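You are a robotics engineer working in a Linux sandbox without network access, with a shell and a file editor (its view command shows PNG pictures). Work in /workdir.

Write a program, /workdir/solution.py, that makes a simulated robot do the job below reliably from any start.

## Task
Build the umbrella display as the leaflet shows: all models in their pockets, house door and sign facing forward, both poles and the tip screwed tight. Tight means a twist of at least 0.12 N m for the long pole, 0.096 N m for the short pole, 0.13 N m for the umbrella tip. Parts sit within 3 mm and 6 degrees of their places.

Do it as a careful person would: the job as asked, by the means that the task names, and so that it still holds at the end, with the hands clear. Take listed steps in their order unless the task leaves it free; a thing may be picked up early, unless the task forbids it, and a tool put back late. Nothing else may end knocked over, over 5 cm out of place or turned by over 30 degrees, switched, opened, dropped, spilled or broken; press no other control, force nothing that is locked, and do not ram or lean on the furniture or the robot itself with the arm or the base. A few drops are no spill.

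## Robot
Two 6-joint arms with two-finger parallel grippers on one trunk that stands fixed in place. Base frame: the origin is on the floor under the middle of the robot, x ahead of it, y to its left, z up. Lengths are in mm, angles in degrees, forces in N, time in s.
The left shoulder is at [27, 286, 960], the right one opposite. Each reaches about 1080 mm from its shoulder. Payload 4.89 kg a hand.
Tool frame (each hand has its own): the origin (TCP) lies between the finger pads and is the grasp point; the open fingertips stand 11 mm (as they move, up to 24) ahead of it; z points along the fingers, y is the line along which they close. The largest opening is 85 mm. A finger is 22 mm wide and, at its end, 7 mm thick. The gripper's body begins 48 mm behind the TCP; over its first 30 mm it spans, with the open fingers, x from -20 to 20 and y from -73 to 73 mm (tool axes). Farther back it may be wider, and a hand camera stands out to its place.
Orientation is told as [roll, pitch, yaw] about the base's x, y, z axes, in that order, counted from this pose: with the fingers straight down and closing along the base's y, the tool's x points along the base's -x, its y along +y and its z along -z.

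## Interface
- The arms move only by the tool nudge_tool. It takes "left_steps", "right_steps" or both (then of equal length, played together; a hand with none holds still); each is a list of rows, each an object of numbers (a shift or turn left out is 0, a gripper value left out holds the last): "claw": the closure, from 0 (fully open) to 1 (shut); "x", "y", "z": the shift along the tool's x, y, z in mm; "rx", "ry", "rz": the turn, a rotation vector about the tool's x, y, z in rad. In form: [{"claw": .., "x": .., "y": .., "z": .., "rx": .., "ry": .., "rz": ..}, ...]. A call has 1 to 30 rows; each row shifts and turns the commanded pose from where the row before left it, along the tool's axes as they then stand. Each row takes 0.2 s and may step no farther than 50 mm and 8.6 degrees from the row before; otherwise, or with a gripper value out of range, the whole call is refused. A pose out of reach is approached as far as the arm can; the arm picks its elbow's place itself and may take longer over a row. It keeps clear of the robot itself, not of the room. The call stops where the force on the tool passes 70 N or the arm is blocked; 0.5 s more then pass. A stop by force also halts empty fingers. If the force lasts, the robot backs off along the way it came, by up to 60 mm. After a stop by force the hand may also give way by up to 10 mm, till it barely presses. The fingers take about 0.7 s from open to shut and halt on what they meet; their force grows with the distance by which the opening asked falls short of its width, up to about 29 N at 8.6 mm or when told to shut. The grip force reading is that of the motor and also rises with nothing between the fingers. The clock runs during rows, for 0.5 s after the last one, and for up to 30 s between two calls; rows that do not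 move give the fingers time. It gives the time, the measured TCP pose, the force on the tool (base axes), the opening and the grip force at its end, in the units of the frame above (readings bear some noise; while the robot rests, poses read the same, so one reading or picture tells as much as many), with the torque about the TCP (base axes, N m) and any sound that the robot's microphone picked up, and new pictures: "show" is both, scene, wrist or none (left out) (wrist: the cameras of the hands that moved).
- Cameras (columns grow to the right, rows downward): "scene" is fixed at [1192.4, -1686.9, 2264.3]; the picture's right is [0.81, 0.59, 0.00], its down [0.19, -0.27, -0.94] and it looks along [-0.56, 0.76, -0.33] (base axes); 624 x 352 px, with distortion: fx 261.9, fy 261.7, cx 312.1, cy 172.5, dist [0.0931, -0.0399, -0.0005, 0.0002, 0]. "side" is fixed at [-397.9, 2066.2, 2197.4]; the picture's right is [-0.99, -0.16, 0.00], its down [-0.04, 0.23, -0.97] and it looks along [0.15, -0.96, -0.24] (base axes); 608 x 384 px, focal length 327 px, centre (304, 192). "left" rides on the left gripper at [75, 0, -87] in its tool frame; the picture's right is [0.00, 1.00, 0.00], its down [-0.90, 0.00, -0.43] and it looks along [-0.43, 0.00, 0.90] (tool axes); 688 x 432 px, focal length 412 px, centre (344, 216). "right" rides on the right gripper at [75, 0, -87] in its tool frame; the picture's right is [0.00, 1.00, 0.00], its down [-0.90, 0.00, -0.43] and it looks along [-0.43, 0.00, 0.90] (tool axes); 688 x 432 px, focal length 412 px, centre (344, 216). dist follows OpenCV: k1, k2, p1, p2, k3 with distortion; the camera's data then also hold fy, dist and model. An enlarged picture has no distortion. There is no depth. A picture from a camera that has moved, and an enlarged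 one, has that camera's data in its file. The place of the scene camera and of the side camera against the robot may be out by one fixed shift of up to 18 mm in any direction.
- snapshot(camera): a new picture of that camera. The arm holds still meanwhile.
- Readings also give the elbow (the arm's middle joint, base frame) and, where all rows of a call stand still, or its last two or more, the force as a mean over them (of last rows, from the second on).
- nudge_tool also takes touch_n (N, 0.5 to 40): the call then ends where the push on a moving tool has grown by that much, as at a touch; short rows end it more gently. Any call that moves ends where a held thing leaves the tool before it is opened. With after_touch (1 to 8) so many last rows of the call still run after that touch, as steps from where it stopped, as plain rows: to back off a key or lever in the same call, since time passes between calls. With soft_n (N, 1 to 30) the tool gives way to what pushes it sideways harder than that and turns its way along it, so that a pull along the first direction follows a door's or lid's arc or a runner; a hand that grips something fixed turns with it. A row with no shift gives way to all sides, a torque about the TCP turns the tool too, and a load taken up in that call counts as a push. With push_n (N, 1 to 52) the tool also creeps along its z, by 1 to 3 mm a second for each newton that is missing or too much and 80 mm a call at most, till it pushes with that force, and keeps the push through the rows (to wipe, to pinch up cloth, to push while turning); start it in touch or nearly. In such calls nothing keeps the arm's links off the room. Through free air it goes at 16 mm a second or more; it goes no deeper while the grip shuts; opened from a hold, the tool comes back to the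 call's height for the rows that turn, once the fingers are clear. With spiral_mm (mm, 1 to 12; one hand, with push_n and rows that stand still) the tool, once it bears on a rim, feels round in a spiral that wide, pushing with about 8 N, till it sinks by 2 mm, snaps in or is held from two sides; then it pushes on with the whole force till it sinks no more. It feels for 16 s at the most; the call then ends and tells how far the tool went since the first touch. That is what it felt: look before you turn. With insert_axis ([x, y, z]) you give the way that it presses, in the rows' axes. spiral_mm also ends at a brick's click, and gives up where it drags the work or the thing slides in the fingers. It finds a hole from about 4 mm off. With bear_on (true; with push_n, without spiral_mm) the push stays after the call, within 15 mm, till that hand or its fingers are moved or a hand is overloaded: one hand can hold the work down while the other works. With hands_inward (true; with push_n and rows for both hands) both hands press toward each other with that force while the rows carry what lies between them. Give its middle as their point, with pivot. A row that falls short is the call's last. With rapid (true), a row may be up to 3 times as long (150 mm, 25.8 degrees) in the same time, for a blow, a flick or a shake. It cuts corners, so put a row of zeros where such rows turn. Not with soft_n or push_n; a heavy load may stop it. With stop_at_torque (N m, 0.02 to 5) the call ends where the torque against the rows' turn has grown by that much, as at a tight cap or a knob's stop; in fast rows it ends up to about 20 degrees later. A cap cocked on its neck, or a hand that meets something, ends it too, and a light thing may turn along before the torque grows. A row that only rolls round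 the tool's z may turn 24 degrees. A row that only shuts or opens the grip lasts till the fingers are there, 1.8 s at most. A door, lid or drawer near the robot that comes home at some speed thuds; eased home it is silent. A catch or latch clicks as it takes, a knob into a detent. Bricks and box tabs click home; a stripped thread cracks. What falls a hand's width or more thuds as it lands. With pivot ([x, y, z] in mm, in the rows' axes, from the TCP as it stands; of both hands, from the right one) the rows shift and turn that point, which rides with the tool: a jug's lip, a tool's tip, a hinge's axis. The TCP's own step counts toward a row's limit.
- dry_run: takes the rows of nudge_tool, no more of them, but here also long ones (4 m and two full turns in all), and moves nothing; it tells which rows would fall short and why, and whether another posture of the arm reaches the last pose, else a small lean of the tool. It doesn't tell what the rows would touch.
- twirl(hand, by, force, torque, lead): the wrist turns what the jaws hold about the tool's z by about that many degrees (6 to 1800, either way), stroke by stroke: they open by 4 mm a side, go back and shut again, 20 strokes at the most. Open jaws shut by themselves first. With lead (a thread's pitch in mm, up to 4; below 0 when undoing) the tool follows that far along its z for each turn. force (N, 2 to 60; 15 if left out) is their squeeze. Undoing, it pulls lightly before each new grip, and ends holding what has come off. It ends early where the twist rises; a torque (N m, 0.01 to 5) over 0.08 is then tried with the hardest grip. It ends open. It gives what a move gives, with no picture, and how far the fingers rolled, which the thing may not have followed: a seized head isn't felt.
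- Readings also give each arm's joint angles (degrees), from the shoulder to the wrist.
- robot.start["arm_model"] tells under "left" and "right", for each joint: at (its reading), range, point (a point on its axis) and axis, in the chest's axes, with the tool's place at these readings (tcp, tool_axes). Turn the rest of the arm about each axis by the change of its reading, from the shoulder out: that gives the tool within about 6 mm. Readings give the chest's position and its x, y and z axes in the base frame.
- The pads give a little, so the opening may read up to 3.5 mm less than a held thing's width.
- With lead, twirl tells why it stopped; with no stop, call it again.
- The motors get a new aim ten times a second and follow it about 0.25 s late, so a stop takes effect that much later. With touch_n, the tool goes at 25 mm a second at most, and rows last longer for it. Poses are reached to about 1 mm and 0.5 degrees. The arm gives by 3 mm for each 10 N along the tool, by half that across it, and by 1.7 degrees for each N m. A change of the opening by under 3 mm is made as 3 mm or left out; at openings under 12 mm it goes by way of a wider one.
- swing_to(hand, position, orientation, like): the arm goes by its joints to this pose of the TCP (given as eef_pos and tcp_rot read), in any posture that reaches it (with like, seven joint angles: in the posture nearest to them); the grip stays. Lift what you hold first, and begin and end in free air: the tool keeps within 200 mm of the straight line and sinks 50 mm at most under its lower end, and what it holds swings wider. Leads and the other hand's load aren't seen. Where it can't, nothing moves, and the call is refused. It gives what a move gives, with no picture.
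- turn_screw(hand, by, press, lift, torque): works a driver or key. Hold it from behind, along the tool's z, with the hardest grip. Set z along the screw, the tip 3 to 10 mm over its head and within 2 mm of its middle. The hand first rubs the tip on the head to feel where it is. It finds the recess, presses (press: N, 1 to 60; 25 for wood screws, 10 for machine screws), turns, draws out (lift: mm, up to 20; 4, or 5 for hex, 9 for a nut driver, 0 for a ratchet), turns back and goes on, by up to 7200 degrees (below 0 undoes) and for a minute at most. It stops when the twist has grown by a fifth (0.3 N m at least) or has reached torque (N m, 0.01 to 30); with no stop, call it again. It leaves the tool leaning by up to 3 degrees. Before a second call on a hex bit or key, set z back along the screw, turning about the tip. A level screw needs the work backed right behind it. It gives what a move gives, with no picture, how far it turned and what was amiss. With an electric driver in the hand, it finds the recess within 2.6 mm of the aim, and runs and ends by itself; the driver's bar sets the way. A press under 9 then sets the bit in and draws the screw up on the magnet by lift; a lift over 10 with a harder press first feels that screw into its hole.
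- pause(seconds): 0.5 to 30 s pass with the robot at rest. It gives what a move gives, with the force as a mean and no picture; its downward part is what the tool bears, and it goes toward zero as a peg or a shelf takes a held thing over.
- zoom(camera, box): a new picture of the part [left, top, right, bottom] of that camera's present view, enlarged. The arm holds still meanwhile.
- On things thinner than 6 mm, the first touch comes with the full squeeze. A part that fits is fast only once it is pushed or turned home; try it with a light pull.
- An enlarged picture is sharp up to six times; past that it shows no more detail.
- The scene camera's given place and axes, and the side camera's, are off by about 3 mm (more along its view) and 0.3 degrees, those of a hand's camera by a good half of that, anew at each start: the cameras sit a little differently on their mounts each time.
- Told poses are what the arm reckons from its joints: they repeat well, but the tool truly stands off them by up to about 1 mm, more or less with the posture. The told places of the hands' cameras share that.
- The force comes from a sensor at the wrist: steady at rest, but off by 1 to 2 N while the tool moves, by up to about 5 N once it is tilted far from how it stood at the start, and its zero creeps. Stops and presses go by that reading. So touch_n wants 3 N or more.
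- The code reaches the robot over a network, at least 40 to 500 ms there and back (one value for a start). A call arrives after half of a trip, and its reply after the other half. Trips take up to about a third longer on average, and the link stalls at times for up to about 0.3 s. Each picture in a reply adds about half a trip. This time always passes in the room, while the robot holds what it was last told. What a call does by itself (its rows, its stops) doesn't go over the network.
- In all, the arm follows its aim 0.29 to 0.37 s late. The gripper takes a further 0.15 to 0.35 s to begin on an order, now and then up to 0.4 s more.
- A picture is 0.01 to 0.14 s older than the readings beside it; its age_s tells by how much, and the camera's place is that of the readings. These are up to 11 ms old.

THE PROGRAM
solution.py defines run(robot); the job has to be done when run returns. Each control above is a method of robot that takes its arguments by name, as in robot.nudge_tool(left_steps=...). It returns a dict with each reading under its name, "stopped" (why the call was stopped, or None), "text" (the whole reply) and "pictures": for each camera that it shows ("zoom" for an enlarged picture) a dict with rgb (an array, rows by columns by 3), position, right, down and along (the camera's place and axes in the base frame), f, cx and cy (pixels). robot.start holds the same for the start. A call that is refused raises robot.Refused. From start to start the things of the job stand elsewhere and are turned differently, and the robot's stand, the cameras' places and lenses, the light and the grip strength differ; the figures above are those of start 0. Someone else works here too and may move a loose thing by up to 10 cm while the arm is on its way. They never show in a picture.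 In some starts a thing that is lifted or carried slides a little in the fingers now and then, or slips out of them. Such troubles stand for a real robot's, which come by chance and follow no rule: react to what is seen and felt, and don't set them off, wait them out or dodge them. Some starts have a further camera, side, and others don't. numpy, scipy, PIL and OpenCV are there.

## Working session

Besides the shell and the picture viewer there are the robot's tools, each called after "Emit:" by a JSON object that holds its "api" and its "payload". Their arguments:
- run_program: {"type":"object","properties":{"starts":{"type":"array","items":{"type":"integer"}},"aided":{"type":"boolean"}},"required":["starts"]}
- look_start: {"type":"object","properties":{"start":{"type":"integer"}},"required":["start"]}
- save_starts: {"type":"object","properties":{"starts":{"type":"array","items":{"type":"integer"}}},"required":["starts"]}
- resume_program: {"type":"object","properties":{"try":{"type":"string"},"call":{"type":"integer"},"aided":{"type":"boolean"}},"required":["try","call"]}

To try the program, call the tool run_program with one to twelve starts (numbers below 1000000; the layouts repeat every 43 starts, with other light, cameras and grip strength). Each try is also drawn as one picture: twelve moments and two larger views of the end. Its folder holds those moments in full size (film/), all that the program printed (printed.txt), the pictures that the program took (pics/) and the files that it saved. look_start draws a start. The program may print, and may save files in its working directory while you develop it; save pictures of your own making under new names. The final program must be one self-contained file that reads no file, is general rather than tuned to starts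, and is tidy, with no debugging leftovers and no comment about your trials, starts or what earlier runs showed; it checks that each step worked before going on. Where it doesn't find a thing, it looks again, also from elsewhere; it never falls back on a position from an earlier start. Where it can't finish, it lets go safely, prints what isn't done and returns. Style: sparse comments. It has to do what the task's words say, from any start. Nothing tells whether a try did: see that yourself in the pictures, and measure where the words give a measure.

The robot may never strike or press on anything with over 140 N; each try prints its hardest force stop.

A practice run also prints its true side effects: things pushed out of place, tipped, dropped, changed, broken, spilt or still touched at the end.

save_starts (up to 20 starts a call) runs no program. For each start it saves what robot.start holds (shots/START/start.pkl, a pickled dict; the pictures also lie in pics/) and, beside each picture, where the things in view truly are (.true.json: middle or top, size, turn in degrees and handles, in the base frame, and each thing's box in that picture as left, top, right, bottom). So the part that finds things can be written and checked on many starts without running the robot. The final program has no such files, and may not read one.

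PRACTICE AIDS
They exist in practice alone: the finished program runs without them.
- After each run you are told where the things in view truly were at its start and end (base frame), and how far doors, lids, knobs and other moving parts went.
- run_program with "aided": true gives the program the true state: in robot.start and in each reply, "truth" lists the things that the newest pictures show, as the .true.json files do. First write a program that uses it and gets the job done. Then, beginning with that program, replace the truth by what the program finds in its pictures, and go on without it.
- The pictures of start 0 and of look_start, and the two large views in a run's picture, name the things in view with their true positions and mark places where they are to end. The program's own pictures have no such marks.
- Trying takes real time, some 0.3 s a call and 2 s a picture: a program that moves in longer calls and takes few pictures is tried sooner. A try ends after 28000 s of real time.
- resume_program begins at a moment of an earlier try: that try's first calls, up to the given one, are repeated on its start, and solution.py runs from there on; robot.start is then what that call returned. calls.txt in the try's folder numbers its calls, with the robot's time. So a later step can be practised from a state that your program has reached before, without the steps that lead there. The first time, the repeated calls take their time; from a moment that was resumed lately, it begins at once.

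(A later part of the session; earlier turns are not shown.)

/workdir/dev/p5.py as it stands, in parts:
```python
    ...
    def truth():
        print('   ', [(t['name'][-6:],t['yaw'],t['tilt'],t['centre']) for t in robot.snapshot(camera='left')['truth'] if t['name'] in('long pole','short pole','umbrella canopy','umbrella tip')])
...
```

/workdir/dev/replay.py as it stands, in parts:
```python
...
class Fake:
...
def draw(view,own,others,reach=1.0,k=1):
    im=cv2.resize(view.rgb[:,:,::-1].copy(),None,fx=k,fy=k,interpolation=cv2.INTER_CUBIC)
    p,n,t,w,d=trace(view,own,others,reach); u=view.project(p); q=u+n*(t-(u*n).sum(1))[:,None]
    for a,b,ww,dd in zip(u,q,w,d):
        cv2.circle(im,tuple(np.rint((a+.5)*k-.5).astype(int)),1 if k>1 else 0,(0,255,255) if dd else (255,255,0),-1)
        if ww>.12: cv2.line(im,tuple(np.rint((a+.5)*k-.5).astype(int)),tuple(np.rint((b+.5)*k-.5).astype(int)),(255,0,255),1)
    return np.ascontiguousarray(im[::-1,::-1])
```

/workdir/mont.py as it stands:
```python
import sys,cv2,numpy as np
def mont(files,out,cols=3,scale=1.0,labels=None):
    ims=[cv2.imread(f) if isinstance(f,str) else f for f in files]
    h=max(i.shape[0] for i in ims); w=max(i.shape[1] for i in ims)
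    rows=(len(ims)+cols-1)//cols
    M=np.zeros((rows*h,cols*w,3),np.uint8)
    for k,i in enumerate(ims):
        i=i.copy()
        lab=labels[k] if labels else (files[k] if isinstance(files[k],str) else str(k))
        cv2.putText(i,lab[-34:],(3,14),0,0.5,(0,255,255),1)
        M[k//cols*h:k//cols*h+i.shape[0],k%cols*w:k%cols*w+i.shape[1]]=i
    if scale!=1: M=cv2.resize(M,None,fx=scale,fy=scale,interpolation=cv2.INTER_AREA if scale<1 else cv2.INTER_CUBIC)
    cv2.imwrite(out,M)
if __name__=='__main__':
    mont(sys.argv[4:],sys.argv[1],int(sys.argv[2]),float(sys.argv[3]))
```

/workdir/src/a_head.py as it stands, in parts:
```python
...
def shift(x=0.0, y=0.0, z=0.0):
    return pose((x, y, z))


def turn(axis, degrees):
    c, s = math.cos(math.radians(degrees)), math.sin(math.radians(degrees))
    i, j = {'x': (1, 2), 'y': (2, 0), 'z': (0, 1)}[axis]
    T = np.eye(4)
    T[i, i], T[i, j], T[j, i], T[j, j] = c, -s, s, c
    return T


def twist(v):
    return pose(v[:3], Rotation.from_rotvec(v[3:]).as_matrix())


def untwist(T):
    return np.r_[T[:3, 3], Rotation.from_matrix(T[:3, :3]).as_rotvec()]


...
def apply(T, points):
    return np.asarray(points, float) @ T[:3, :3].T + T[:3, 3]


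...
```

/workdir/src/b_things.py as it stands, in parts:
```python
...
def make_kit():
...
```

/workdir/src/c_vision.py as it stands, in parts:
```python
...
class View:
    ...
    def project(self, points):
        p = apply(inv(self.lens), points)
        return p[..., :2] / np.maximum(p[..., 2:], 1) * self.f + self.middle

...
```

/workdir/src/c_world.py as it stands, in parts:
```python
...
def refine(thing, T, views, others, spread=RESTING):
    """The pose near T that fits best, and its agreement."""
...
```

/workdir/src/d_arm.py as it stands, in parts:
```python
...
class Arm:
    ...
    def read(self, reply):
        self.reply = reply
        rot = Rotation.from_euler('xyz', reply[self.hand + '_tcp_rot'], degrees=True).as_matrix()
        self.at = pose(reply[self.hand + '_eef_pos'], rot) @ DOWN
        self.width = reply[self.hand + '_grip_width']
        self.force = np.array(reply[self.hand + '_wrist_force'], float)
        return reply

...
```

```bash
cd /workdir && cat > show.sh <<'E'
#!/bin/bash
# compact log
sed -e 's/stopped in row \([0-9]*\) (\(left\|right\) hand): the force on the tool changed by as much as was asked; the commanded pose now lies on the row.s line, as far along as th\?/touch r\1/' -e 's/  */ /g' -e 's/\[ /[/g' -e 's/ \]/]/g' -e "s/'hand': //; s/'force': 15, //; s/, 'lead': 1.25//; s/the \(left\|right\) tool went since the first touch/went/; s/ clock: [0-9.]* |//" $1/printed.txt | cut -c1-200
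E
chmod +x show.sh; ./show.sh runs/019_start0
```

```text
[29 66s] calibrated left [0.43 -1.19 2.48 -0.28 0.13 0.08] [770.25 104.94 740.36 0.03 0.01 -90.05]
[29 66s] base [770.25 104.94 740.36 0.03 0.01 -90.05] true [770.0, 105.0, 759.0] yaw -90.0 tilt 0; est-true [0.2 -0.1 1.]
[29 66s] leaflet [987.54 88.14 740. 0. -0. -82.6] true [1084.0, 103.0, 873.0] yaw -83.0 tilt 0; est-true [0.7 -2.2 2.]
[29 66s] pole board [775.02 -103.35 740.54 -0.44 -0.23 74.4] true [777.0, -103.0, 753.0] yaw -106.0 tilt 0; est-true [-2.1 -0.3 -3.]
[29 66s] house [886.53 -81.04 740.96 0.33 0.65 -31.19] true [889.0, -81.0, 763.0] yaw -31.0 tilt 0; est-true [-2.2 -0.2 2.]
[29 66s] boat [611.84 -132.05 740.27 -0.09 0.13 -130.5] true [614.0, -132.0, 755.0] yaw -130.0 tilt 0; est-true [-2.1 -0.1 0.8]
[29 66s] sign [586.27 315.85 739.61 -0.1 0.47 -137.15] true [587.0, 315.0, 760.0] yaw -137.0 tilt 0; est-true [-0.7 0.8 0.2]
[29 66s] car [616.08 132.69 740.32 0.54 -0.24 159.67] true [618.0, 133.0, 755.0] yaw 160.0 tilt 0; est-true [-1.8 -0.4 1.4]
[29 66s] foot ring [636.27 -65.98 741. -0.21 -0.08 -0.] true [638.0, -65.0, 745.0] yaw -6.0 tilt 0; est-true [-1.7 -1. 1.]
[29 66s] long pole [761.78 -153.11 749.78 -0.14 -0.18 -0.] true [763.0, -153.0, 789.0] yaw -106.0 tilt 0; est-true [-1.3 -0. 0.3]
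[29 66s] short pole [775.28 -102.69 750.84 0.25 -0.13 0.] true [777.0, -103.0, 788.0] yaw -106.0 tilt 0; est-true [-1.8 0.1 1.3]
[29 66s] canopy [797.47 381.99 739.3 -0.3 -0.03 19.34] true [798.0, 382.0, 768.0] yaw -161.0 tilt 0; est-true [-0.6 0.1 0.3]
[29 66s] tip [785.53 -215.14 740.06 -0.3 -0.24 -0.] true [787.0, -215.0, 755.0] yaw 27.0 tilt 0; est-true [-1.5 -0.1 0.]
[29 66s] == house
[31 69s] find house 0.80 left [888.76 -80.89 739.69 -0.01 0.28 -30.81] off [254.9 -15.6 0.3 59.2] true [889.0, -81.0, 763.0] yaw -31.0 tilt 0; est-true [-0.1 0.1 0.7]
[33 76s] find house 0.92 left [888.67 -80.95 739.77 0.35 0.15 -31.15] off [255. -15.5 0.4 58.9] true [889.0, -81.0, 763.0] yaw -31.0 tilt 0; est-true [-0.3 -0.1 0.8]
[33 76s] plan house left cost 1.0 grip 1 34 open 49 lean 15/15 goal [802.2 158.9 755.4]
[45 94s] took house width 34.1
[47 97s] hold [1.64 -0.27 -2.93 0.01 -3.94 0.01] q 0.94 off [1.77 -0.31 22.42] base [769.97 105.01 740.01 -90.03] F [-0.3 -0.4 -0.1]
[49 99s] hold [-0.06 0.09 -0.69 0.03 0.23 -0.07] q 0.94 off [0.41 -0.12 24.04] base [770.04 105.04 740.03 -90.01] F [-0.2 -0.1 -0.5]
[52 102s] hold [-0.08 -0.11 0.01 -0.03 -0.05 0.04] q 0.93 off [0.76 -0.38 8.79] base [770.08 105.2 740.21 -90.02] F [-0.1 -0.4 0.1]
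[57 109s] stopped: touch r9 [802.7, 159.9, 806.0] [-0.4, -0.1, 0.6]
[58 109s] hold [0.25 -0.27 0.06 -0.06 -0.17 0.05] q 0.83 off [0.32 0.46 -0.41] base [769.96 105.13 740.29 -90.01] F [-0.4 -0.1 0.6]
[63 118s] find house 0.75 left [802.75 158.39 754.47 0.1 0.06 -89.97] off [0.8 -0.6 0. 0.] true [802.0, 158.0, 777.0] yaw -90.0 tilt 0; est-true [0.7 0.3 1.5]
[63 118s] INSTALLED house cpu 30
[63 118s] == boat
[65 122s] find boat 0.69 left [613.45 -132.27 740.2 0.15 -0.13 -130.18] off [265.5 -14.4 0.2 40.2] true [614.0, -132.0, 755.0] yaw -130.0 tilt 0; est-true [-0.6 -0.3 0.7]
[65 122s] plan boat left cost 0.1 grip 0 16 open 31 lean 0/0 goal [804.04 52.51 754.93]
[77 140s] took boat width 16.1
[79 143s] hold [-0.01 -0.4 -0.16 -0.46 0.01 0.01] q 0.66 off [-0.23 0.58 26.1] base [769.33 104.8 740.26 -90.09] F [-0.6 -0.3 -0.5]
[82 147s] hold [-0.07 0.41 0.1 -0.08 0. 0.05] q 0.63 off [-0.73 0.45 8.75] base [769.53 104.87 740.48 -90.08] F [-0.4 0. -0.1]
[87 154s] stopped: touch r9 [809.0, 52.1, 801.6] [-1.0, -0.2, 0.8]
[88 154s] hold [-0.56 2.94 -2.84 2.98 0.29 -0.01] q 0.53 off [-0.27 3.37 -3.26] base [769.26 104.83 740.49 -90.08] F [-1. -0.2 0.8]
[93 161s] find boat 0.60 left [800.36 52.12 760.12 -0.11 -0.04 -89.81] off [3.3 4.6 0.1 0.3] true [804.0, 53.0, 769.0] yaw -90.0 tilt 0; est-true [-3.6 -0.9 6.7]
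[95 167s] find boat 0.69 left [804.79 49.8 759.77 0.1 0.15 -90.47] off [2.3 4.3 0.2 0.5] true [804.0, 53.0, 769.0] yaw -90.0 tilt 0; est-true [0.8 -3.2 6.3]
[95 167s] plan boat left cost 0.1 grip 0 16 open 31 lean 0/0 goal [803.93 51.97 755.46]
[107 185s] took boat width 16.1
[109 186s] hold [-0.32 2.8 -4.64 -0.65 0.41 0.06] q 0.68 off [-0.23 2.64 22.59] base [769.58 104.85 740.45 -90.08] F [-0.3 -0.2 -0.1]
[111 189s] hold [-0.02 -0.15 0.36 0.16 0.02 -0.06] q 0.68 off [-0.49 0.1 26.99] base [769.49 104.75 740.48 -90.07] F [-0.3 0.1 -0.1]
[114 192s] hold [-0.13 0.12 0. 0.19 0.05 -0.06] q 0.63 off [-0.1 -0.27 9.53] base [769.63 105.05 740.52 -90.09] F [-0.2 0.3 0.2]
[121 201s] hold [0.36 2.12 -2.6 1.17 -0.45 -0.37] q 0.53 off [-0.4 2.49 -3.15] base [769.38 104.69 740.43 -90.08] F [-0.7 0.1 3.7]
[126 208s] find boat 0.58 left [800.47 53.01 760.21 0.11 0.11 -90.33] off [3.2 4.6 0.2 0.3] true [804.0, 53.0, 769.0] yaw -90.0 tilt 0; est-true [-3.5 -0. 6.8]
[128 214s] find boat 0.71 left [804.81 50.32 759.85 0.03 0.17 -90.15] off [1.9 4.3 0.1 0.1] true [804.0, 53.0, 769.0] yaw -90.0 tilt 0; est-true [0.8 -2.7 6.4]
[128 214s] plan boat left cost 0.1 grip 0 16 open 31 lean 0/0 goal [803.78 51.97 755.51]
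boat: the fingers did not shut on the boat as they should
[144 236s] find boat 0.55 left [800.7 52.86 759.91 0.09 0.08 -90.37] off [3. 4.4 0.1 0.3] true [804.0, 53.0, 769.0] yaw -90.0 tilt 0; est-true [-3.3 -0.2 6.5]
[146 241s] find boat 0.64 left [804.86 55.44 760. -0.07 -0.08 -90.14] off [2.8 5. 0.1 0.1] true [804.0, 53.0, 769.0] yaw -90.0 tilt 0; est-true [0.9 2.5 6.5]
[146 241s] find boat 0.55 left [804.4 52.96 754.35 -0.11 -0.65 -89.7] off [0.5 -0.6 0.6 0.4] true [804.0, 53.0, 769.0] yaw -90.0 tilt 0; est-true [0.3 0.1 0.9]
[146 241s] INSTALLED boat cpu 49
[146 241s] == sign
[148 248s] find sign 0.89 left [586.91 315.25 739.79 -0.09 0.17 -137.35] off [238.7 -15.2 0.2 47.3] true [587.0, 315.0, 760.0] yaw -137.0 tilt 0; est-true [-0.1 0.3 0.3]
[148 248s] plan sign left cost 0.6 grip 1 14 open 29 lean 0/0 goal [700.5 105.25 754.96]
[160 264s] took sign width 14.1
[162 268s] hold [0.03 -0.25 0.02 0.03 0.24 0.08] q 0.93 off [0.21 -0.02 26.18] base [770.53 104.91 740.35 -90.11] F [-0.5 -0.1 -0.1]
sign: the sign is not seen in the hand
[168 278s] hold [-0.21 -0.18 -0.18 0.09 -0.17 -0.04] q 0.93 off [73. -98.45 8.93] base [770.39 105.03 740.4 -90.24] F [-0.3 -0.1 0.2]
[170 282s] stopped: touch r7 [604.2, 32.4, 779.4] [-0.5, -0.2, 0.7]
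[175 291s] find sign 0.88 left [604.28 32.52 739.92 0.22 -0.07 -29.77] off [121.9 -15.3 0.2 60.4] true [604.0, 32.0, 760.0] yaw -30.0 tilt 0; est-true [0.2 0.4 0.5]
[175 291s] plan sign left cost 0.3 grip 1 14 open 29 lean 0/0 goal [702.32 105.01 755.28]
[187 308s] took sign width 14.1
[189 311s] hold [0.3 -0.22 -0.08 -0.05 0.08 0.06] q 0.93 off [0.41 1.92 27.02] base [770.61 105.11 740.38 -90.15] F [-0.5 -0.2 0.1]
sign: the sign is not seen in the hand
[194 320s] stopped: stopped in row 8 (left hand): the held thing left the tool; the commanded pose is now the measured one [602.9, 31.8, 806.9] [-0.8, 0.0, 0.2]
sign: stopped in row 8 (left hand): the held thing left the tool; the commanded pose is now the measured one
[198 325s] find sign 0.81 left [605.44 27.57 739.96 -0.17 0.06 -59.19] off [123.6 -15.3 0.2 30.9] true [605.0, 28.0, 760.0] yaw -59.0 tilt 0; est-true [0.4 -0.4 0.5]
[198 325s] plan sign left cost 0.4 grip 1 14 open 29 lean 0/0 goal [701.64 105.21 755.28]
[210 340s] took sign width 14.1
[212 342s] hold [-0.04 -0.11 -0.32 0.06 0.21 0.11] q 0.93 off [0.1 0.76 26.35] base [770.83 105.23 740.3 -90.09] F [-0.4 0.3 -0.2]
sign: the sign is not seen in the hand
[218 352s] hold [-0.12 0.04 -0.43 0.1 -0.16 -0.01] q 0.93 off [71.89 -98.1 9.47] base [770.68 105. 740.52 -90.23] F [-0.5 0.1 0.1]
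[225 364s] find sign 0.97 left [602.94 32.8 739.65 -0.19 0.09 -30.17] off [121.9 -15.9 0.2 60.1] true [603.0, 33.0, 760.0] yaw -30.0 tilt 0; est-true [-0. -0.2 0.2]
[225 364s] plan sign left cost 0.3 grip 1 14 open 29 lean 0/0 goal [700.97 105.31 755.46]
[237 381s] took sign width 14.1
[239 384s] hold [0.24 -0.3 0.12 0.12 0.2 -0.03] q 0.93 off [-0.38 -0.23 26.81] base [770.55 105.1 740.43 -90.1] F [-0.1 0.4 0.1]
sign: the sign is not seen in the hand
[245 394s] hold [0.11 0.27 -0.36 0.05 -0.16 0.07] q 0.92 off [72.57 -97.52 9.07] base [770.43 104.95 740.46 -90.23] F [-0.3 -0.4 -0.1]
[247 399s] stopped: touch r7 [603.3, 33.3, 779.9] [-0.5, -0.1, 1.0]
[252 407s] find sign 0.90 left [602.91 33.17 740.07 0.21 -0.07 -29.86] off [122.1 -15.1 0.2 60.4] true [603.0, 33.0, 760.0] yaw -30.0 tilt 0; est-true [-0.2 0.1 0.6]
[252 407s] plan sign left cost 0.3 grip 1 14 open 29 lean 0/0 goal [701.76 104.88 755.27]
[264 424s] took sign width 14.1
[266 427s] hold [0.2 -0.12 -0.14 0.05 0.26 -0.] q 0.93 off [-0.32 1.37 26.27] base [770.58 105.15 740.41 -90.14] F [-0.3 0.4 -0.2]
sign: the sign is not seen in the hand
[272 436s] hold [-0.21 -0.18 -0.12 0.08 -0.18 0.01] q 0.93 off [73.3 -97.03 9.94] base [770.5 105. 740.37 -90.22] F [-0.3 -0.2 0.1]
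[274 441s] stopped: touch r7 [603.5, 33.4, 780.6] [0.1, -0.1, 0.5]
[279 449s] find sign 0.97 left [603.64 33.37 739.62 -0.24 0.1 -30.27] off [120.9 -15.7 0.2 59.9] true [603.0, 34.0, 760.0] yaw -30.0 tilt 0; est-true [0.7 -0.6 0.2]
[279 449s] plan sign left cost 0.3 grip 1 14 open 29 lean 0/0 goal [700.79 105.29 755.31]
[291 466s] took sign width 14.1
[293 469s] hold [-8.68 -0.01 -3.73 0.32 2.42 -0.12] q 0.94 off [-9.77 0.39 22.88] base [770.67 105.01 740.39 -90.1] F [-0.3 0. -0.2]
[295 471s] hold [0.45 -0.06 -0.44 0.03 -0.48 0.19] q 0.92 off [-0.54 0.38 26.1] base [770.72 105.01 740.46 -90.1] F [-0.1 -0.2 -0.1]
[298 475s] hold [0.19 0.11 -0.14 -0.02 -0.39 -0.03] q 0.91 off [0.43 -0.78 8.39] base [770.9 104.98 740.42 -90.11] F [0.1 0.1 -0.4]
[303 481s] stopped: touch r7 [701.2, 97.5, 804.0] [-0.1, -0.1, 1.1]
[304 481s] hold [-0.13 -0.11 -0.06 0.05 -0.03 0.04] q 0.90 off [0.58 0.11 3.29] base [770.51 105.31 740.48 -90.19] F [-0.1 -0.1 1.1]
[305 499s] nudge_tool {'push_n': 8, 'spiral_mm': 2} [('went', [0.0, -0.3, -1.5])] [701.3, 97.4, 802.2]
[307 500s] hold [0.37 0.06 0.12 -0.05 -0.89 0.44] q 0.91 off [0.4 0.6 1.69] base [770.74 105.18 740.52 -90.19] F [-3.5 -3.6 5.2]
sign: fell short
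[313 512s] find sign 0.74 left [701.11 104.41 757.25 -0.18 0.02 -88.78] off [0.5 2.2 0.2 1.4] true [701.0, 98.0, 777.0] yaw -90.0 tilt 3; est-true [0.1 6.4 0.8]
[313 512s] plan sign left cost 0.5 grip 1 14 open 29 lean 0/0 goal [700.96 104.89 755.09]
sign: the sign has moved
[320 524s] find sign 0.92 left [692.15 101.46 740.05 0. -0. -92.02] off [9.3 -15.1 0. 1.9] true [701.0, 98.0, 777.0] yaw -90.0 tilt 3; est-true [-8.9 3.5 -16.4]
sign: no hand can take the sign
[323 537s] find sign 0.61 left [703.23 82.27 800.12 -125.35 -128.96 0.26] off [22.9 44.8 179.7 178.2] true [701.0, 98.0, 777.0] yaw -90.0 tilt 3; est-true [2.1 -15.7 2.6]
[325 540s] find sign 0.61 left [702.99 83.14 800.14 -125.85 -128.66 0.04] off [22. 44.8 179.9 178.5] true [701.0, 98.0, 777.0] yaw -90.0 tilt 3; est-true [1.9 -14.9 2.6]
[327 543s] find sign 0.55 left [704.35 84.3 800.15 124.93 129.55 0.04] off [21. 45.1 180. 177.8] true [701.0, 98.0, 777.0] yaw -90.0 tilt 3; est-true [3.3 -13.7 2.6]
[329 546s] find sign 0.63 left [702.72 85.51 800.15 -125.91 -128.62 0.02] off [19.7 44.9 179.9 178.6] true [701.0, 98.0, 777.0] yaw -90.0 tilt 3; est-true [1.7 -12.5 2.6]
[331 553s] find sign 0.91 left [702.87 98.73 759.78 0.09 -0.14 -91.95] off [6.7 4.4 0.1 1.8] true [701.0, 98.0, 777.0] yaw -90.0 tilt 3; est-true [1.8 0.7 3.3]
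[347 574s] find sign 0.66 right [700.66 97.62 758.59 -0.26 -0.5 -89.7] off [7.5 3.2 0.5 0.4] true [701.0, 98.0, 777.0] yaw -90.0 tilt 3; est-true [-0.4 -0.2 2.1]
[350 590s] find sign 0.85 left [700.53 97.18 758.61 -0.15 -0.04 -88.73] off [7.7 3.3 0.2 1.4] true [701.0, 98.0, 777.0] yaw -90.0 tilt 3; est-true [-0.5 -0.8 2.2]
[350 590s] plan sign left cost 0.5 grip 1 14 open 29 lean 0/0 goal [700.75 104.89 755.26]
sign: the sign has moved
[360 608s] find sign 0.96 left [702.27 98.12 758.34 0.08 -0.17 -91.85] off [7.1 3.1 0.2 1.7] true [701.0, 98.0, 777.0] yaw -90.0 tilt 3; est-true [1.2 0.1 1.9]
[360 608s] plan sign left cost 0.5 grip 1 14 open 29 lean 0/0 goal [700.95 105.1 755.25]
sign: the sign has moved
[367 620s] FAILED sign cpu 95
[367 620s] == car
[370 623s] find car 0.49 left [617.5 132.76 739.91 0.01 0.11 159.65] off [130.9 -15. 0.1 110.2] true [618.0, 133.0, 755.0] yaw 160.0 tilt 0; est-true [-0.5 -0.2 1.]
[372 628s] find car 0.65 left [617.9 132.97 740. -0.07 -0.14 159.6] off [130.5 -16. 0.2 110.2] true [618.0, 133.0, 755.0] yaw 160.0 tilt 0; est-true [-0.1 -0.1 1.]
[372 628s] plan car left cost 0.7 grip 1 26 open 41 lean 0/0 goal [745.28 104.52 755.83]
[384 645s] took car width 26.0
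[386 650s] hold [-1.55 -0.41 -0.78 -0.11 1.97 -0.31] q 0.66 off [-1.34 0.6 26.46] base [770.09 104.56 740.52 -90.16] F [0.4 0.1 -0.6]
[389 655s] hold [1.41 0.15 0.72 -1.25 -2.42 0.91] q 0.63 off [0.69 0.35 9.98] base [770.3 104.35 740.43 -90.16] F [0.4 0.1 -0.5]
[394 662s] stopped: touch r7 [743.9, 105.6, 792.8] [0.0, -0.4, -0.6]
[395 662s] hold [-0.11 -0.55 0.59 -0.02 0.71 -0.19] q 0.63 off [-0.1 -0.18 3.25] base [769.94 104.18 740.78 -90.22] F [0. -0.4 -0.6]
[396 681s] nudge_tool {'push_n': 8, 'spiral_mm': 2} [('went', [-2.1, -0.9, -0.5])] [741.7, 104.6, 788.3]
[398 682s] hold [-0.35 0.12 0.63 0.05 -0.41 0.37] q 0.57 off [0.42 -0.85 -0.48] base [768.44 104.11 740.65 -90.29] F [7.9 4.7 6.4]
car: fell short
[404 692s] find car 0.41 left [741.68 103.83 755.14 0.58 0.28 -90.2] off [1.2 -0.1 0.5 0.1] true [742.0, 104.0, 769.0] yaw -90.0 tilt 0; est-true [-0.4 -0.3 2.2]
[407 703s] find car 0.65 left [742.4 104.37 755.35 0.02 -0.07 -90.1] off [0.5 0.1 0.1 0.2] true [742.0, 104.0, 769.0] yaw -90.0 tilt 0; est-true [0.4 0.4 2.4]
[407 703s] INSTALLED car cpu 108
[407 703s] == foot ring
[409 706s] find foot ring 0.93 left [638.09 -66.12 739.34 -0.01 0.01 0.] off [227.6 -20.7 0.1 0.] true [638.0, -65.0, 745.0] yaw -6.0 tilt 0; est-true [0.1 -1.1 -0.7]
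[409 706s] plan foot ring left cost 1.0 grip None 30 open 45 lean 0/0 goal [788.61 104.54 760.27]
[421 725s] took foot ring width 29.7
[423 729s] hold [-0.62 0.03 0. 0.02 -0.3 0.] q 0.79 off [-0.41 1.08 40.26] base [767.76 104.32 740.36 -90.28] F [0.4 -0.1 -1.]
[426 732s] hold [0.32 0.49 0.11 0.07 -0.17 0.] q 0.69 off [-0.5 -0.23 23.6] base [768.03 104.67 740.33 -90.3] F [0.4 0.1 -0.4]
[431 742s] stopped: touch r21 [789.1, 104.4, 785.4] [0.7, 0.2, 0.5]
[432 742s] hold [0.03 -0.37 0.15 -0.07 -0.17 -0.] q 0.91 off [-0.1 0.63 -0.31] base [767.94 104.29 740.39 -90.28] F [0.7 0.2 0.5]
[437 748s] find foot ring 0.78 left [788.33 104.29 759.95 0.01 -0.01 0.] off [0.5 -0.5 0.1 0.] true [789.0, 105.0, 765.0] yaw 23.0 tilt 0; est-true [-0.7 -0.7 -0.]
[437 748s] INSTALLED foot ring cpu 111
[437 748s] == long pole
[439 751s] find long pole 0.86 left [768.73 -150.65 740.15 -0.05 -0.02 -0.] off [256.4 -30.1 0.1 0.] true [763.0, -153.0, 789.0] yaw -106.0 tilt 0; est-true [5.7 2.4 -9.4]
[439 751s] plan long pole left cost 0.8 grip None 16 open 31 lean 15/15 goal [788.4 105.03 775.33]
[451 767s] took long pole width 15.6
[453 772s] hold [-8.76 -0.24 9.28 0.11 1.9 -0.] q 0.96 off [-2.88 -8.2 39.68] base [767.93 104.81 740.26 -90.25] F [0.4 0.1 -0.1]
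[455 774s] hold [-0.01 0.24 -0.19 -0.07 -0.65 -0.] q 0.95 off [-1.49 0.23 31.43] base [767.71 105.04 740.05 -90.21] F [0.2 0.3 -0.4]
[458 778s] hold [0.05 -0.07 -0.68 0.03 -0.69 0.] q 0.92 off [-0.57 0.09 12.01] base [767.64 104.58 740.43 -90.25] F [0.8 0.5 -0.3]
[463 784s] stopped: touch r8 [793.0, 103.8, 836.6] [0.6, 0.3, 0.2]
[464 784s] hold [-0.52 0.14 -0.05 -0.01 0.42 0.] q 0.93 off [0.22 -0.06 4.7] base [767.37 105.31 740.26 -90.18] F [0.6 0.3 0.2]
[469 791s] find long pole 0.89 left [787.81 105.14 774.91 0.22 0.05 -10.17] off [0.1 4.7 0.2 0.] true [788.0, 105.0, 814.0] yaw -162.0 tilt 0; est-true [-0.2 -0. 0.4]
[480 868s] twirl {'left', 'by': 1020, 'torque': 0.22} [('fingers rolled', 1020.0)] [788.0, 105.0, 841.8]
[481 922s] twirl {'left', 'by': 1020, 'torque': 0.22} [('fingers rolled', 439.0)] [787.9, 104.9, 840.3]
[486 928s] find long pole 0.84 left [787.77 105.45 770.24 -0. 0.16 -90.15] off [0.1 -0.1 0.2 0.] true [788.0, 105.0, 809.0] yaw -166.0 tilt 0; est-true [-0.2 0.4 0.7]
[486 928s] INSTALLED long pole cpu 117
[486 928s] == short pole
[488 931s] find short pole 0.95 left [776.14 -102.6 750.73 0.1 -0.11 74.4] off [208.2 -89.8 0.1 0.] true [777.0, -102.0, 788.0] yaw -106.0 tilt 0; est-true [-0.9 -0.7 1.2]
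[488 931s] plan short pole left cost 0.0 grip None 16 open 31 lean 0/0 goal [787.36 105.29 845.53]
[500 948s] took short pole width 16.1
[502 951s] hold [1.89 -0.37 -5.15 -0.16 -3.74 0.] q 0.60 off [0.81 1.44 25.67] base [767.55 105.51 740.16 -90.06] F [-0.3 -0.8 -0.4]
[504 954s] hold [-0.24 -0.11 0.42 0.03 0.61 -0.] q 0.65 off [-0.72 -0.17 31.18] base [767.68 105.31 740.19 -90.05] F [-0.3 -0.1 -0.4]
[507 958s] hold [1.98 0.26 -4.48 0.24 -10.59 -0.] q 0.64 off [1.42 2.32 8.49] base [767.78 105.56 740.18 -90.08] F [-0.1 -0.5 0.]
[513 966s] hold [-1.19 0.12 5.18 -0.08 7.22 -0.02] q 0.61 off [0.27 -0.69 7.79] base [767.66 105.45 740.26 -90.07] F [-0.5 -0.5 -0.4]
[514 985s] nudge_tool {'push_n': 8, 'spiral_mm': 2} [('went', [-4.6, 0.8, -1.6])] [793.3, 102.4, 899.1]
[516 986s] hold [7.77 -0.21 4.12 -0.24 -7.56 -0.01] q 0.52 off [0.41 -0.25 4.37] base [768.89 104.84 740.18 -90.7] F [8.5 4.4 3.9]
short pole: fell short
[522 996s] find short pole 0.96 left [788.73 104.39 844.79 0.19 0.3 -19.43] off [0.5 4.7 0.4 0.] true [789.0, 105.0, 884.0] yaw -101.0 tilt 0; est-true [-0.1 -0.8 -0.7]
[533 1073s] twirl {'left', 'by': 1020, 'torque': 0.21} [('fingers rolled', 1020.0)] [789.0, 103.5, 898.2]
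[534 1120s] twirl {'left', 'by': 1020, 'torque': 0.21} [('fingers rolled', 418.0)] [789.9, 103.9, 896.8]
[539 1126s] find short pole 0.98 left [788.42 104.58 840.45 0.1 0.31 -90.69] off [0.5 0.3 0.3 0.] true [789.0, 105.0, 879.0] yaw -106.0 tilt 0; est-true [-0.5 -0.6 -0.1]
[539 1126s] INSTALLED short pole cpu 127
[539 1126s] == canopy
[541 1129s] find canopy 0.96 left [798.87 381.61 739.69 -0.06 -0.51 19.23] off [277.8 -111.4 0.5 70.] true [798.0, 382.0, 768.0] yaw -161.0 tilt 0; est-true [0.6 -0.4 0.7]
[541 1129s] plan canopy left cost 0.3 grip None 26 open 41 lean 0/0 goal [788.47 103.98 851.1]
[553 1146s] took canopy width 24.9
[555 1152s] hold [0.29 -0.2 -0.14 -0.06 -0.34 0.58] q 0.96 off [81.57 -127.42 49.35] base [769.47 105.08 740.1 -90.68] F [-0.8 -0.3 -0.5]
[559 1159s] hold [-0.18 -0.02 -0.09 -0.01 -0.02 0.02] q 0.95 off [0.32 -0.46 30.6] base [769.47 105.08 740.1 -90.68] F [-0.7 0. -0.8]
[564 1166s] stopped: touch r13 [789.4, 105.0, 940.1] [-0.9, -0.3, 0.8]
[565 1166s] hold [0.27 0.15 -0.22 0.02 -0.08 0.12] q 0.96 off [0.05 0.16 18.58] base [769.47 105.08 740.1 -90.68] F [-0.9 -0.3 0.8]
[566 1171s] nudge_tool {'push_n': 8, 'spiral_mm': 2} [('went', [-0.7, -1.0, -18.0])] [788.7, 103.9, 921.9]
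[567 1171s] hold [-2.64 -2.51 0.79 -2.36 2.64 7.05] q 0.96 off [-1.2 -2.74 1.14] base [769.47 105.08 740.1 -90.68] F [-1. -0.2 1.7]
[572 1180s] find canopy 0.94 left [789.02 104.54 851.03 -0.17 -0.52 -81.42] off [1. 0.3 0.5 9.1] true [789.0, 105.0, 880.0] yaw 99.0 tilt 0; est-true [-0.1 -0.2 0.]
[572 1180s] plan canopy left cost 0.4 grip None 26 open 41 lean 0/0 goal [789.75 105.2 850.73]
[584 1195s] took canopy width 25.3
[586 1198s] hold [0.12 -0.51 -0.21 -0.26 -0.42 0.03] q 0.95 off [45.42 -142.91 48.44] base [769.4 105.29 740.13 -90.69] F [-0.3 0. -0.5]
[590 1204s] hold [-0.09 0.21 0.12 -0.08 0.14 -8.3] q 0.96 off [0.16 0.63 31.3] base [769.4 105.29 740.13 -90.69] F [-0.6 -0.1 -0.4]
[595 1213s] stopped: touch r13 [789.8, 104.9, 939.2] [-0.4, -0.3, 0.9]
[596 1213s] hold [0.09 -0.17 0.05 0.03 -0.03 0.05] q 0.96 off [-0.17 -0.06 18.55] base [769.4 105.29 740.13 -90.69] F [-0.4 -0.3 0.9]
[597 1220s] nudge_tool {'push_n': 8, 'spiral_mm': 2} [('went', [-1.3, -0.5, -18.0])] [788.3, 104.5, 921.2]
[598 1220s] hold [0.1 0.22 0.17 0.06 -0.03 0.] q 0.94 off [0.44 -1.02 0.72] base [769.4 105.29 740.13 -90.69] F [-0.1 -0.1 0.6]
[603 1227s] find canopy 0.94 left [788.36 104.43 851.36 -0.28 -0.12 -88.32] off [1.1 0.4 0.3 2.1] true [788.0, 105.0, 880.0] yaw 92.0 tilt 0; est-true [0.4 -0.4 0.4]
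[603 1227s] INSTALLED canopy cpu 137
[603 1227s] == tip
[605 1231s] find tip 0.87 left [787.18 -215.69 739.58 0.02 -0.13 -0.] off [320.6 -168.1 0.2 0.] true [787.0, -215.0, 755.0] yaw 27.0 tilt 0; est-true [0.1 -0.7 -0.4]
[605 1231s] plan tip left cost 1.8 grip None 17.6 open 32.6 lean 15/15 goal [789.41 104.84 912.72]
[617 1247s] took tip width 17.6
[619 1251s] hold [-0.54 -0.27 -0.32 0.04 0.33 -0.] q 0.56 off [-0.43 -0.25 29.92] base [769.29 105.03 739.73 -90.46] F [-0.2 -0.3 -0.6]
[622 1255s] hold [0.28 -0.22 0.08 0.19 -2.51 0.02] q 0.54 off [0.27 0.19 13.24] base [769.29 105.03 739.73 -90.46] F [-0.4 0.5 -0.7]
[627 1263s] stopped: touch r9 [785.8, 105.8, 941.8] [-1.3, -1.2, 0.9]
[628 1263s] hold [-1.15 0.16 1.05 -0.19 -2.96 0.04] q 0.60 off [0.5 -0.62 5.75] base [769.29 105.03 739.73 -90.46] F [-1.3 -1.2 0.9]
[633 1271s] find tip 0.66 left [788.67 104.65 913.44 -0.08 -0.17 -20.05] off [1.7 5.5 0.3 0.] true [789.0, 105.0, 928.0] yaw 89.0 tilt 0; est-true [-0.4 -0.3 0.4]
[644 1348s] twirl {'left', 'by': 1020, 'torque': 0.2} [('fingers rolled', 1020.0)] [789.3, 104.1, 937.2]
[645 1393s] twirl {'left', 'by': 1020, 'torque': 0.2} [('fingers rolled', 452.0)] [789.6, 104.3, 935.3]
[650 1399s] find tip 0.70 left [789.3 104.51 907.81 0.31 0.17 -90.35] off [0.4 -0.1 0.4 0.] true [789.0, 105.0, 923.0] yaw 74.0 tilt 0; est-true [0.3 -0.6 -0.2]
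[650 1399s] INSTALLED tip cpu 146
Not done: sign
```

```bash
cd /workdir && ls runs/019_start0/o*.jpg | wc -l; cd runs/019_start0; python ../../mont.py ../../pics/m.png 3 0.75 o079.jpg o082.jpg o088.jpg o162.jpg o165.jpg o389.jpg o502.jpg o507.jpg o513.jpg
```

```text
142
```

View /workdir/pics/m.png

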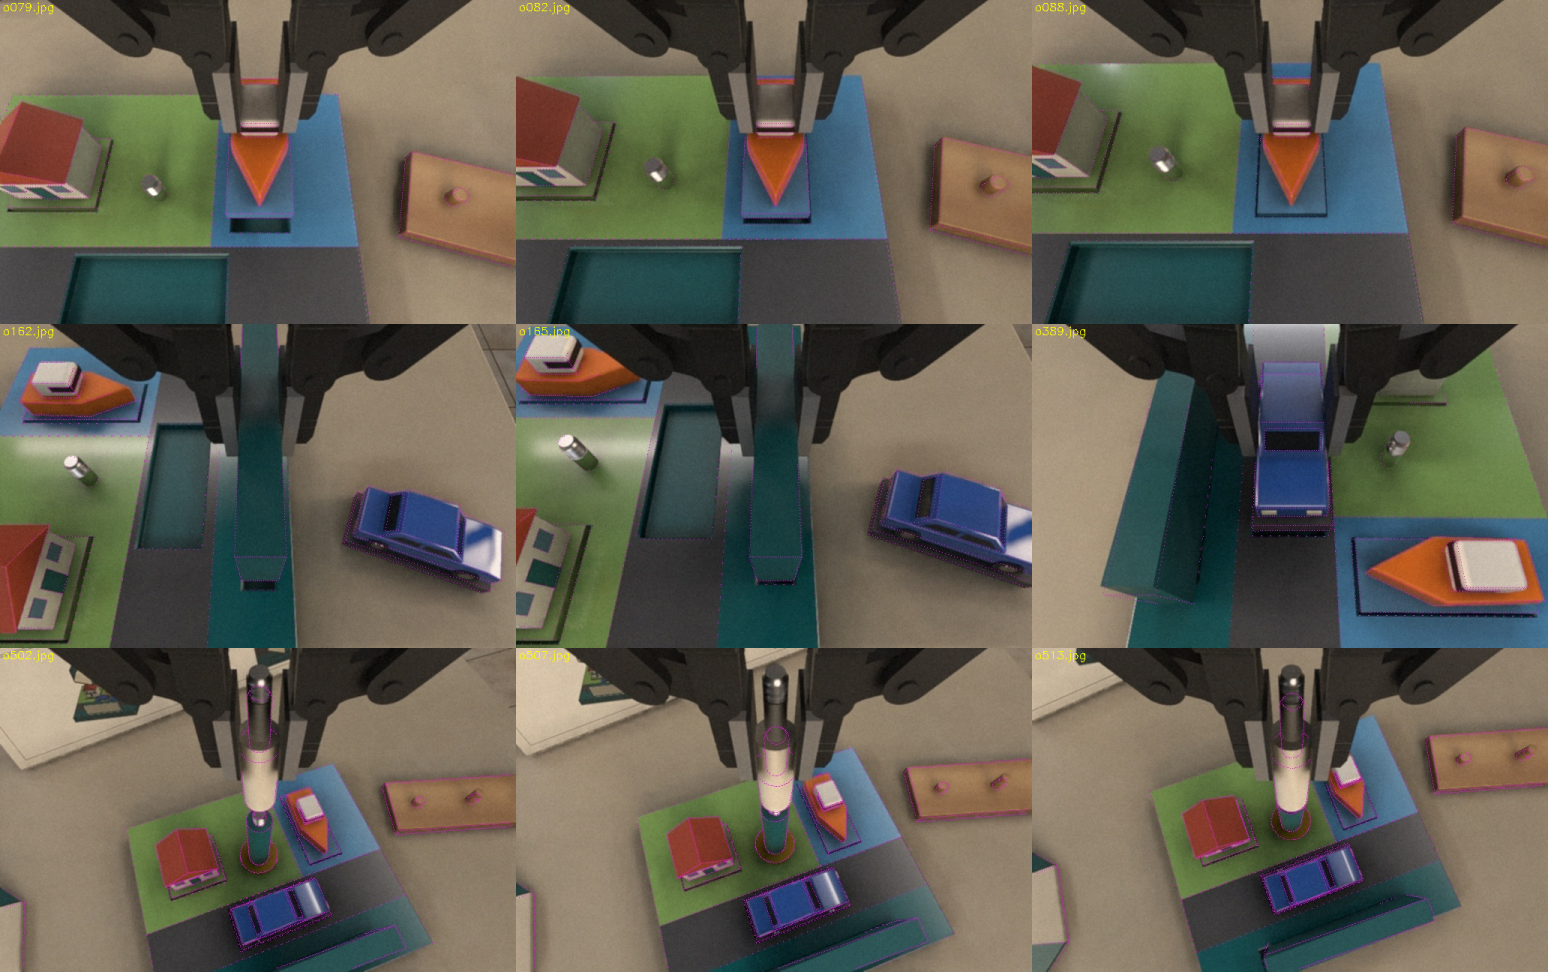

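```bash
cd /workdir && cat > dev/views.py <<'E'
exec(open('/workdir/dev/replay.py').read())
from types import SimpleNamespace as NS
import re
NAME = {'base': 'display base', 'house': 'display house', 'boat': 'display boat', 'sign': 'display sign', 'car': 'display car', 'canopy': 'umbrella canopy', 'tip': 'umbrella tip'}
def tw(T): return np.r_[T[:3,3],np.degrees(untwist(T)[3:])].round(2)
class Run:
    def __init__(s,run):
        s.run=run; s.fake=Fake(run); s.rec=s.fake.rec
        s.arms={h:Arm(s.fake,h) for h in('left','right')}
        snaps=[(kw['camera'],o['pictures'][kw['camera']]['file']) for k,kw,o in s.rec if k=='snapshot'][:8]
        for h,a in s.arms.items():
            a.table_colour=np.median([cv2.imread(f)[:300:4,::4,::-1] for c,f in snaps if c==h],axis=(0,1,2))
        for m in re.finditer(r'calibrated (\w+) \[([^\]]*)\]',open(run+'/printed.txt').read()):
            v=np.array(m.group(2).split(),float); s.arms[m.group(1)].lens_fix=twist(np.r_[v[:3],np.radians(v[3:])])
    def view(s,i):
        k,kw,o=s.rec[i]; h=kw['camera']; j=i
        while h+'_eef_pos' not in s.rec[j][2]: j-=1
        a=s.arms[h]; a.read(s.rec[j][2]); p=dict(o['pictures'][h]); p['rgb']=cv2.imread(p['file'])[:,:,::-1]
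        v=View(p,a); v.truth={t['name']:t for t in o.get('truth',[])}; v.width=a.width
        return v
def crop(im,v,c,r=70,k=3):
    u=v.size-1-v.project(c); x,y=np.clip(u,r,v.size-r).astype(int)
    return im[(y-r)*k:(y+r)*k,(x-r)*k:(x+r)*k]
E
cat > /tmp/a.py <<'E'
exec(open('/workdir/dev/views.py').read())
R=Run('runs/019_start0'); base,board,parts=make_kit(); K={p.name:p for p in parts}
ims=[]
for n,i in (('car',370),('car',372),('boat',65),('tip',605),('car',384-4),('boat',77-4)):
    while R.rec[i][0]!='snapshot': i-=1
    v=R.view(i); p=K[n]; t=v.truth[NAME[n]]
    T=shift(*t['centre'][:2],740)@turn('z',t['yaw']); q,T=refine(p,T,[v],[])
    print(n,i,q,tw(T))
    c=apply(T,p.model.centre)
    ims+= [crop(cv2.resize(v.rgb[::-1,::-1,::-1],None,fx=2,fy=2,interpolation=cv2.INTER_CUBIC),v,c,95,2),crop(draw(v,[(p.model,T)],[],1.2,2),v,c,95,2)]
mont(ims,'pics/m.png',4)
E
python /tmp/a.py
```

```text
car 370 0.48838993607696424 [617.51 132.76 739.92   0.01   0.11 159.64]
car 372 0.6485500248361629 [617.89 132.97 740.02  -0.08  -0.13 159.57]
boat 65 0.695643432563581 [ 613.44 -132.28  740.18    0.16   -0.14 -130.17]
tip 605 0.8774220330502326 [ 787.21 -215.68  739.57   -0.     -0.15   27.  ]
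car 378 0.597936808528945 [617.1  132.82 740.65  -0.08   0.13 159.53]
boat 71 0.5856031504267083 [ 612.74 -131.75  740.85    0.01    0.12 -130.27]
```

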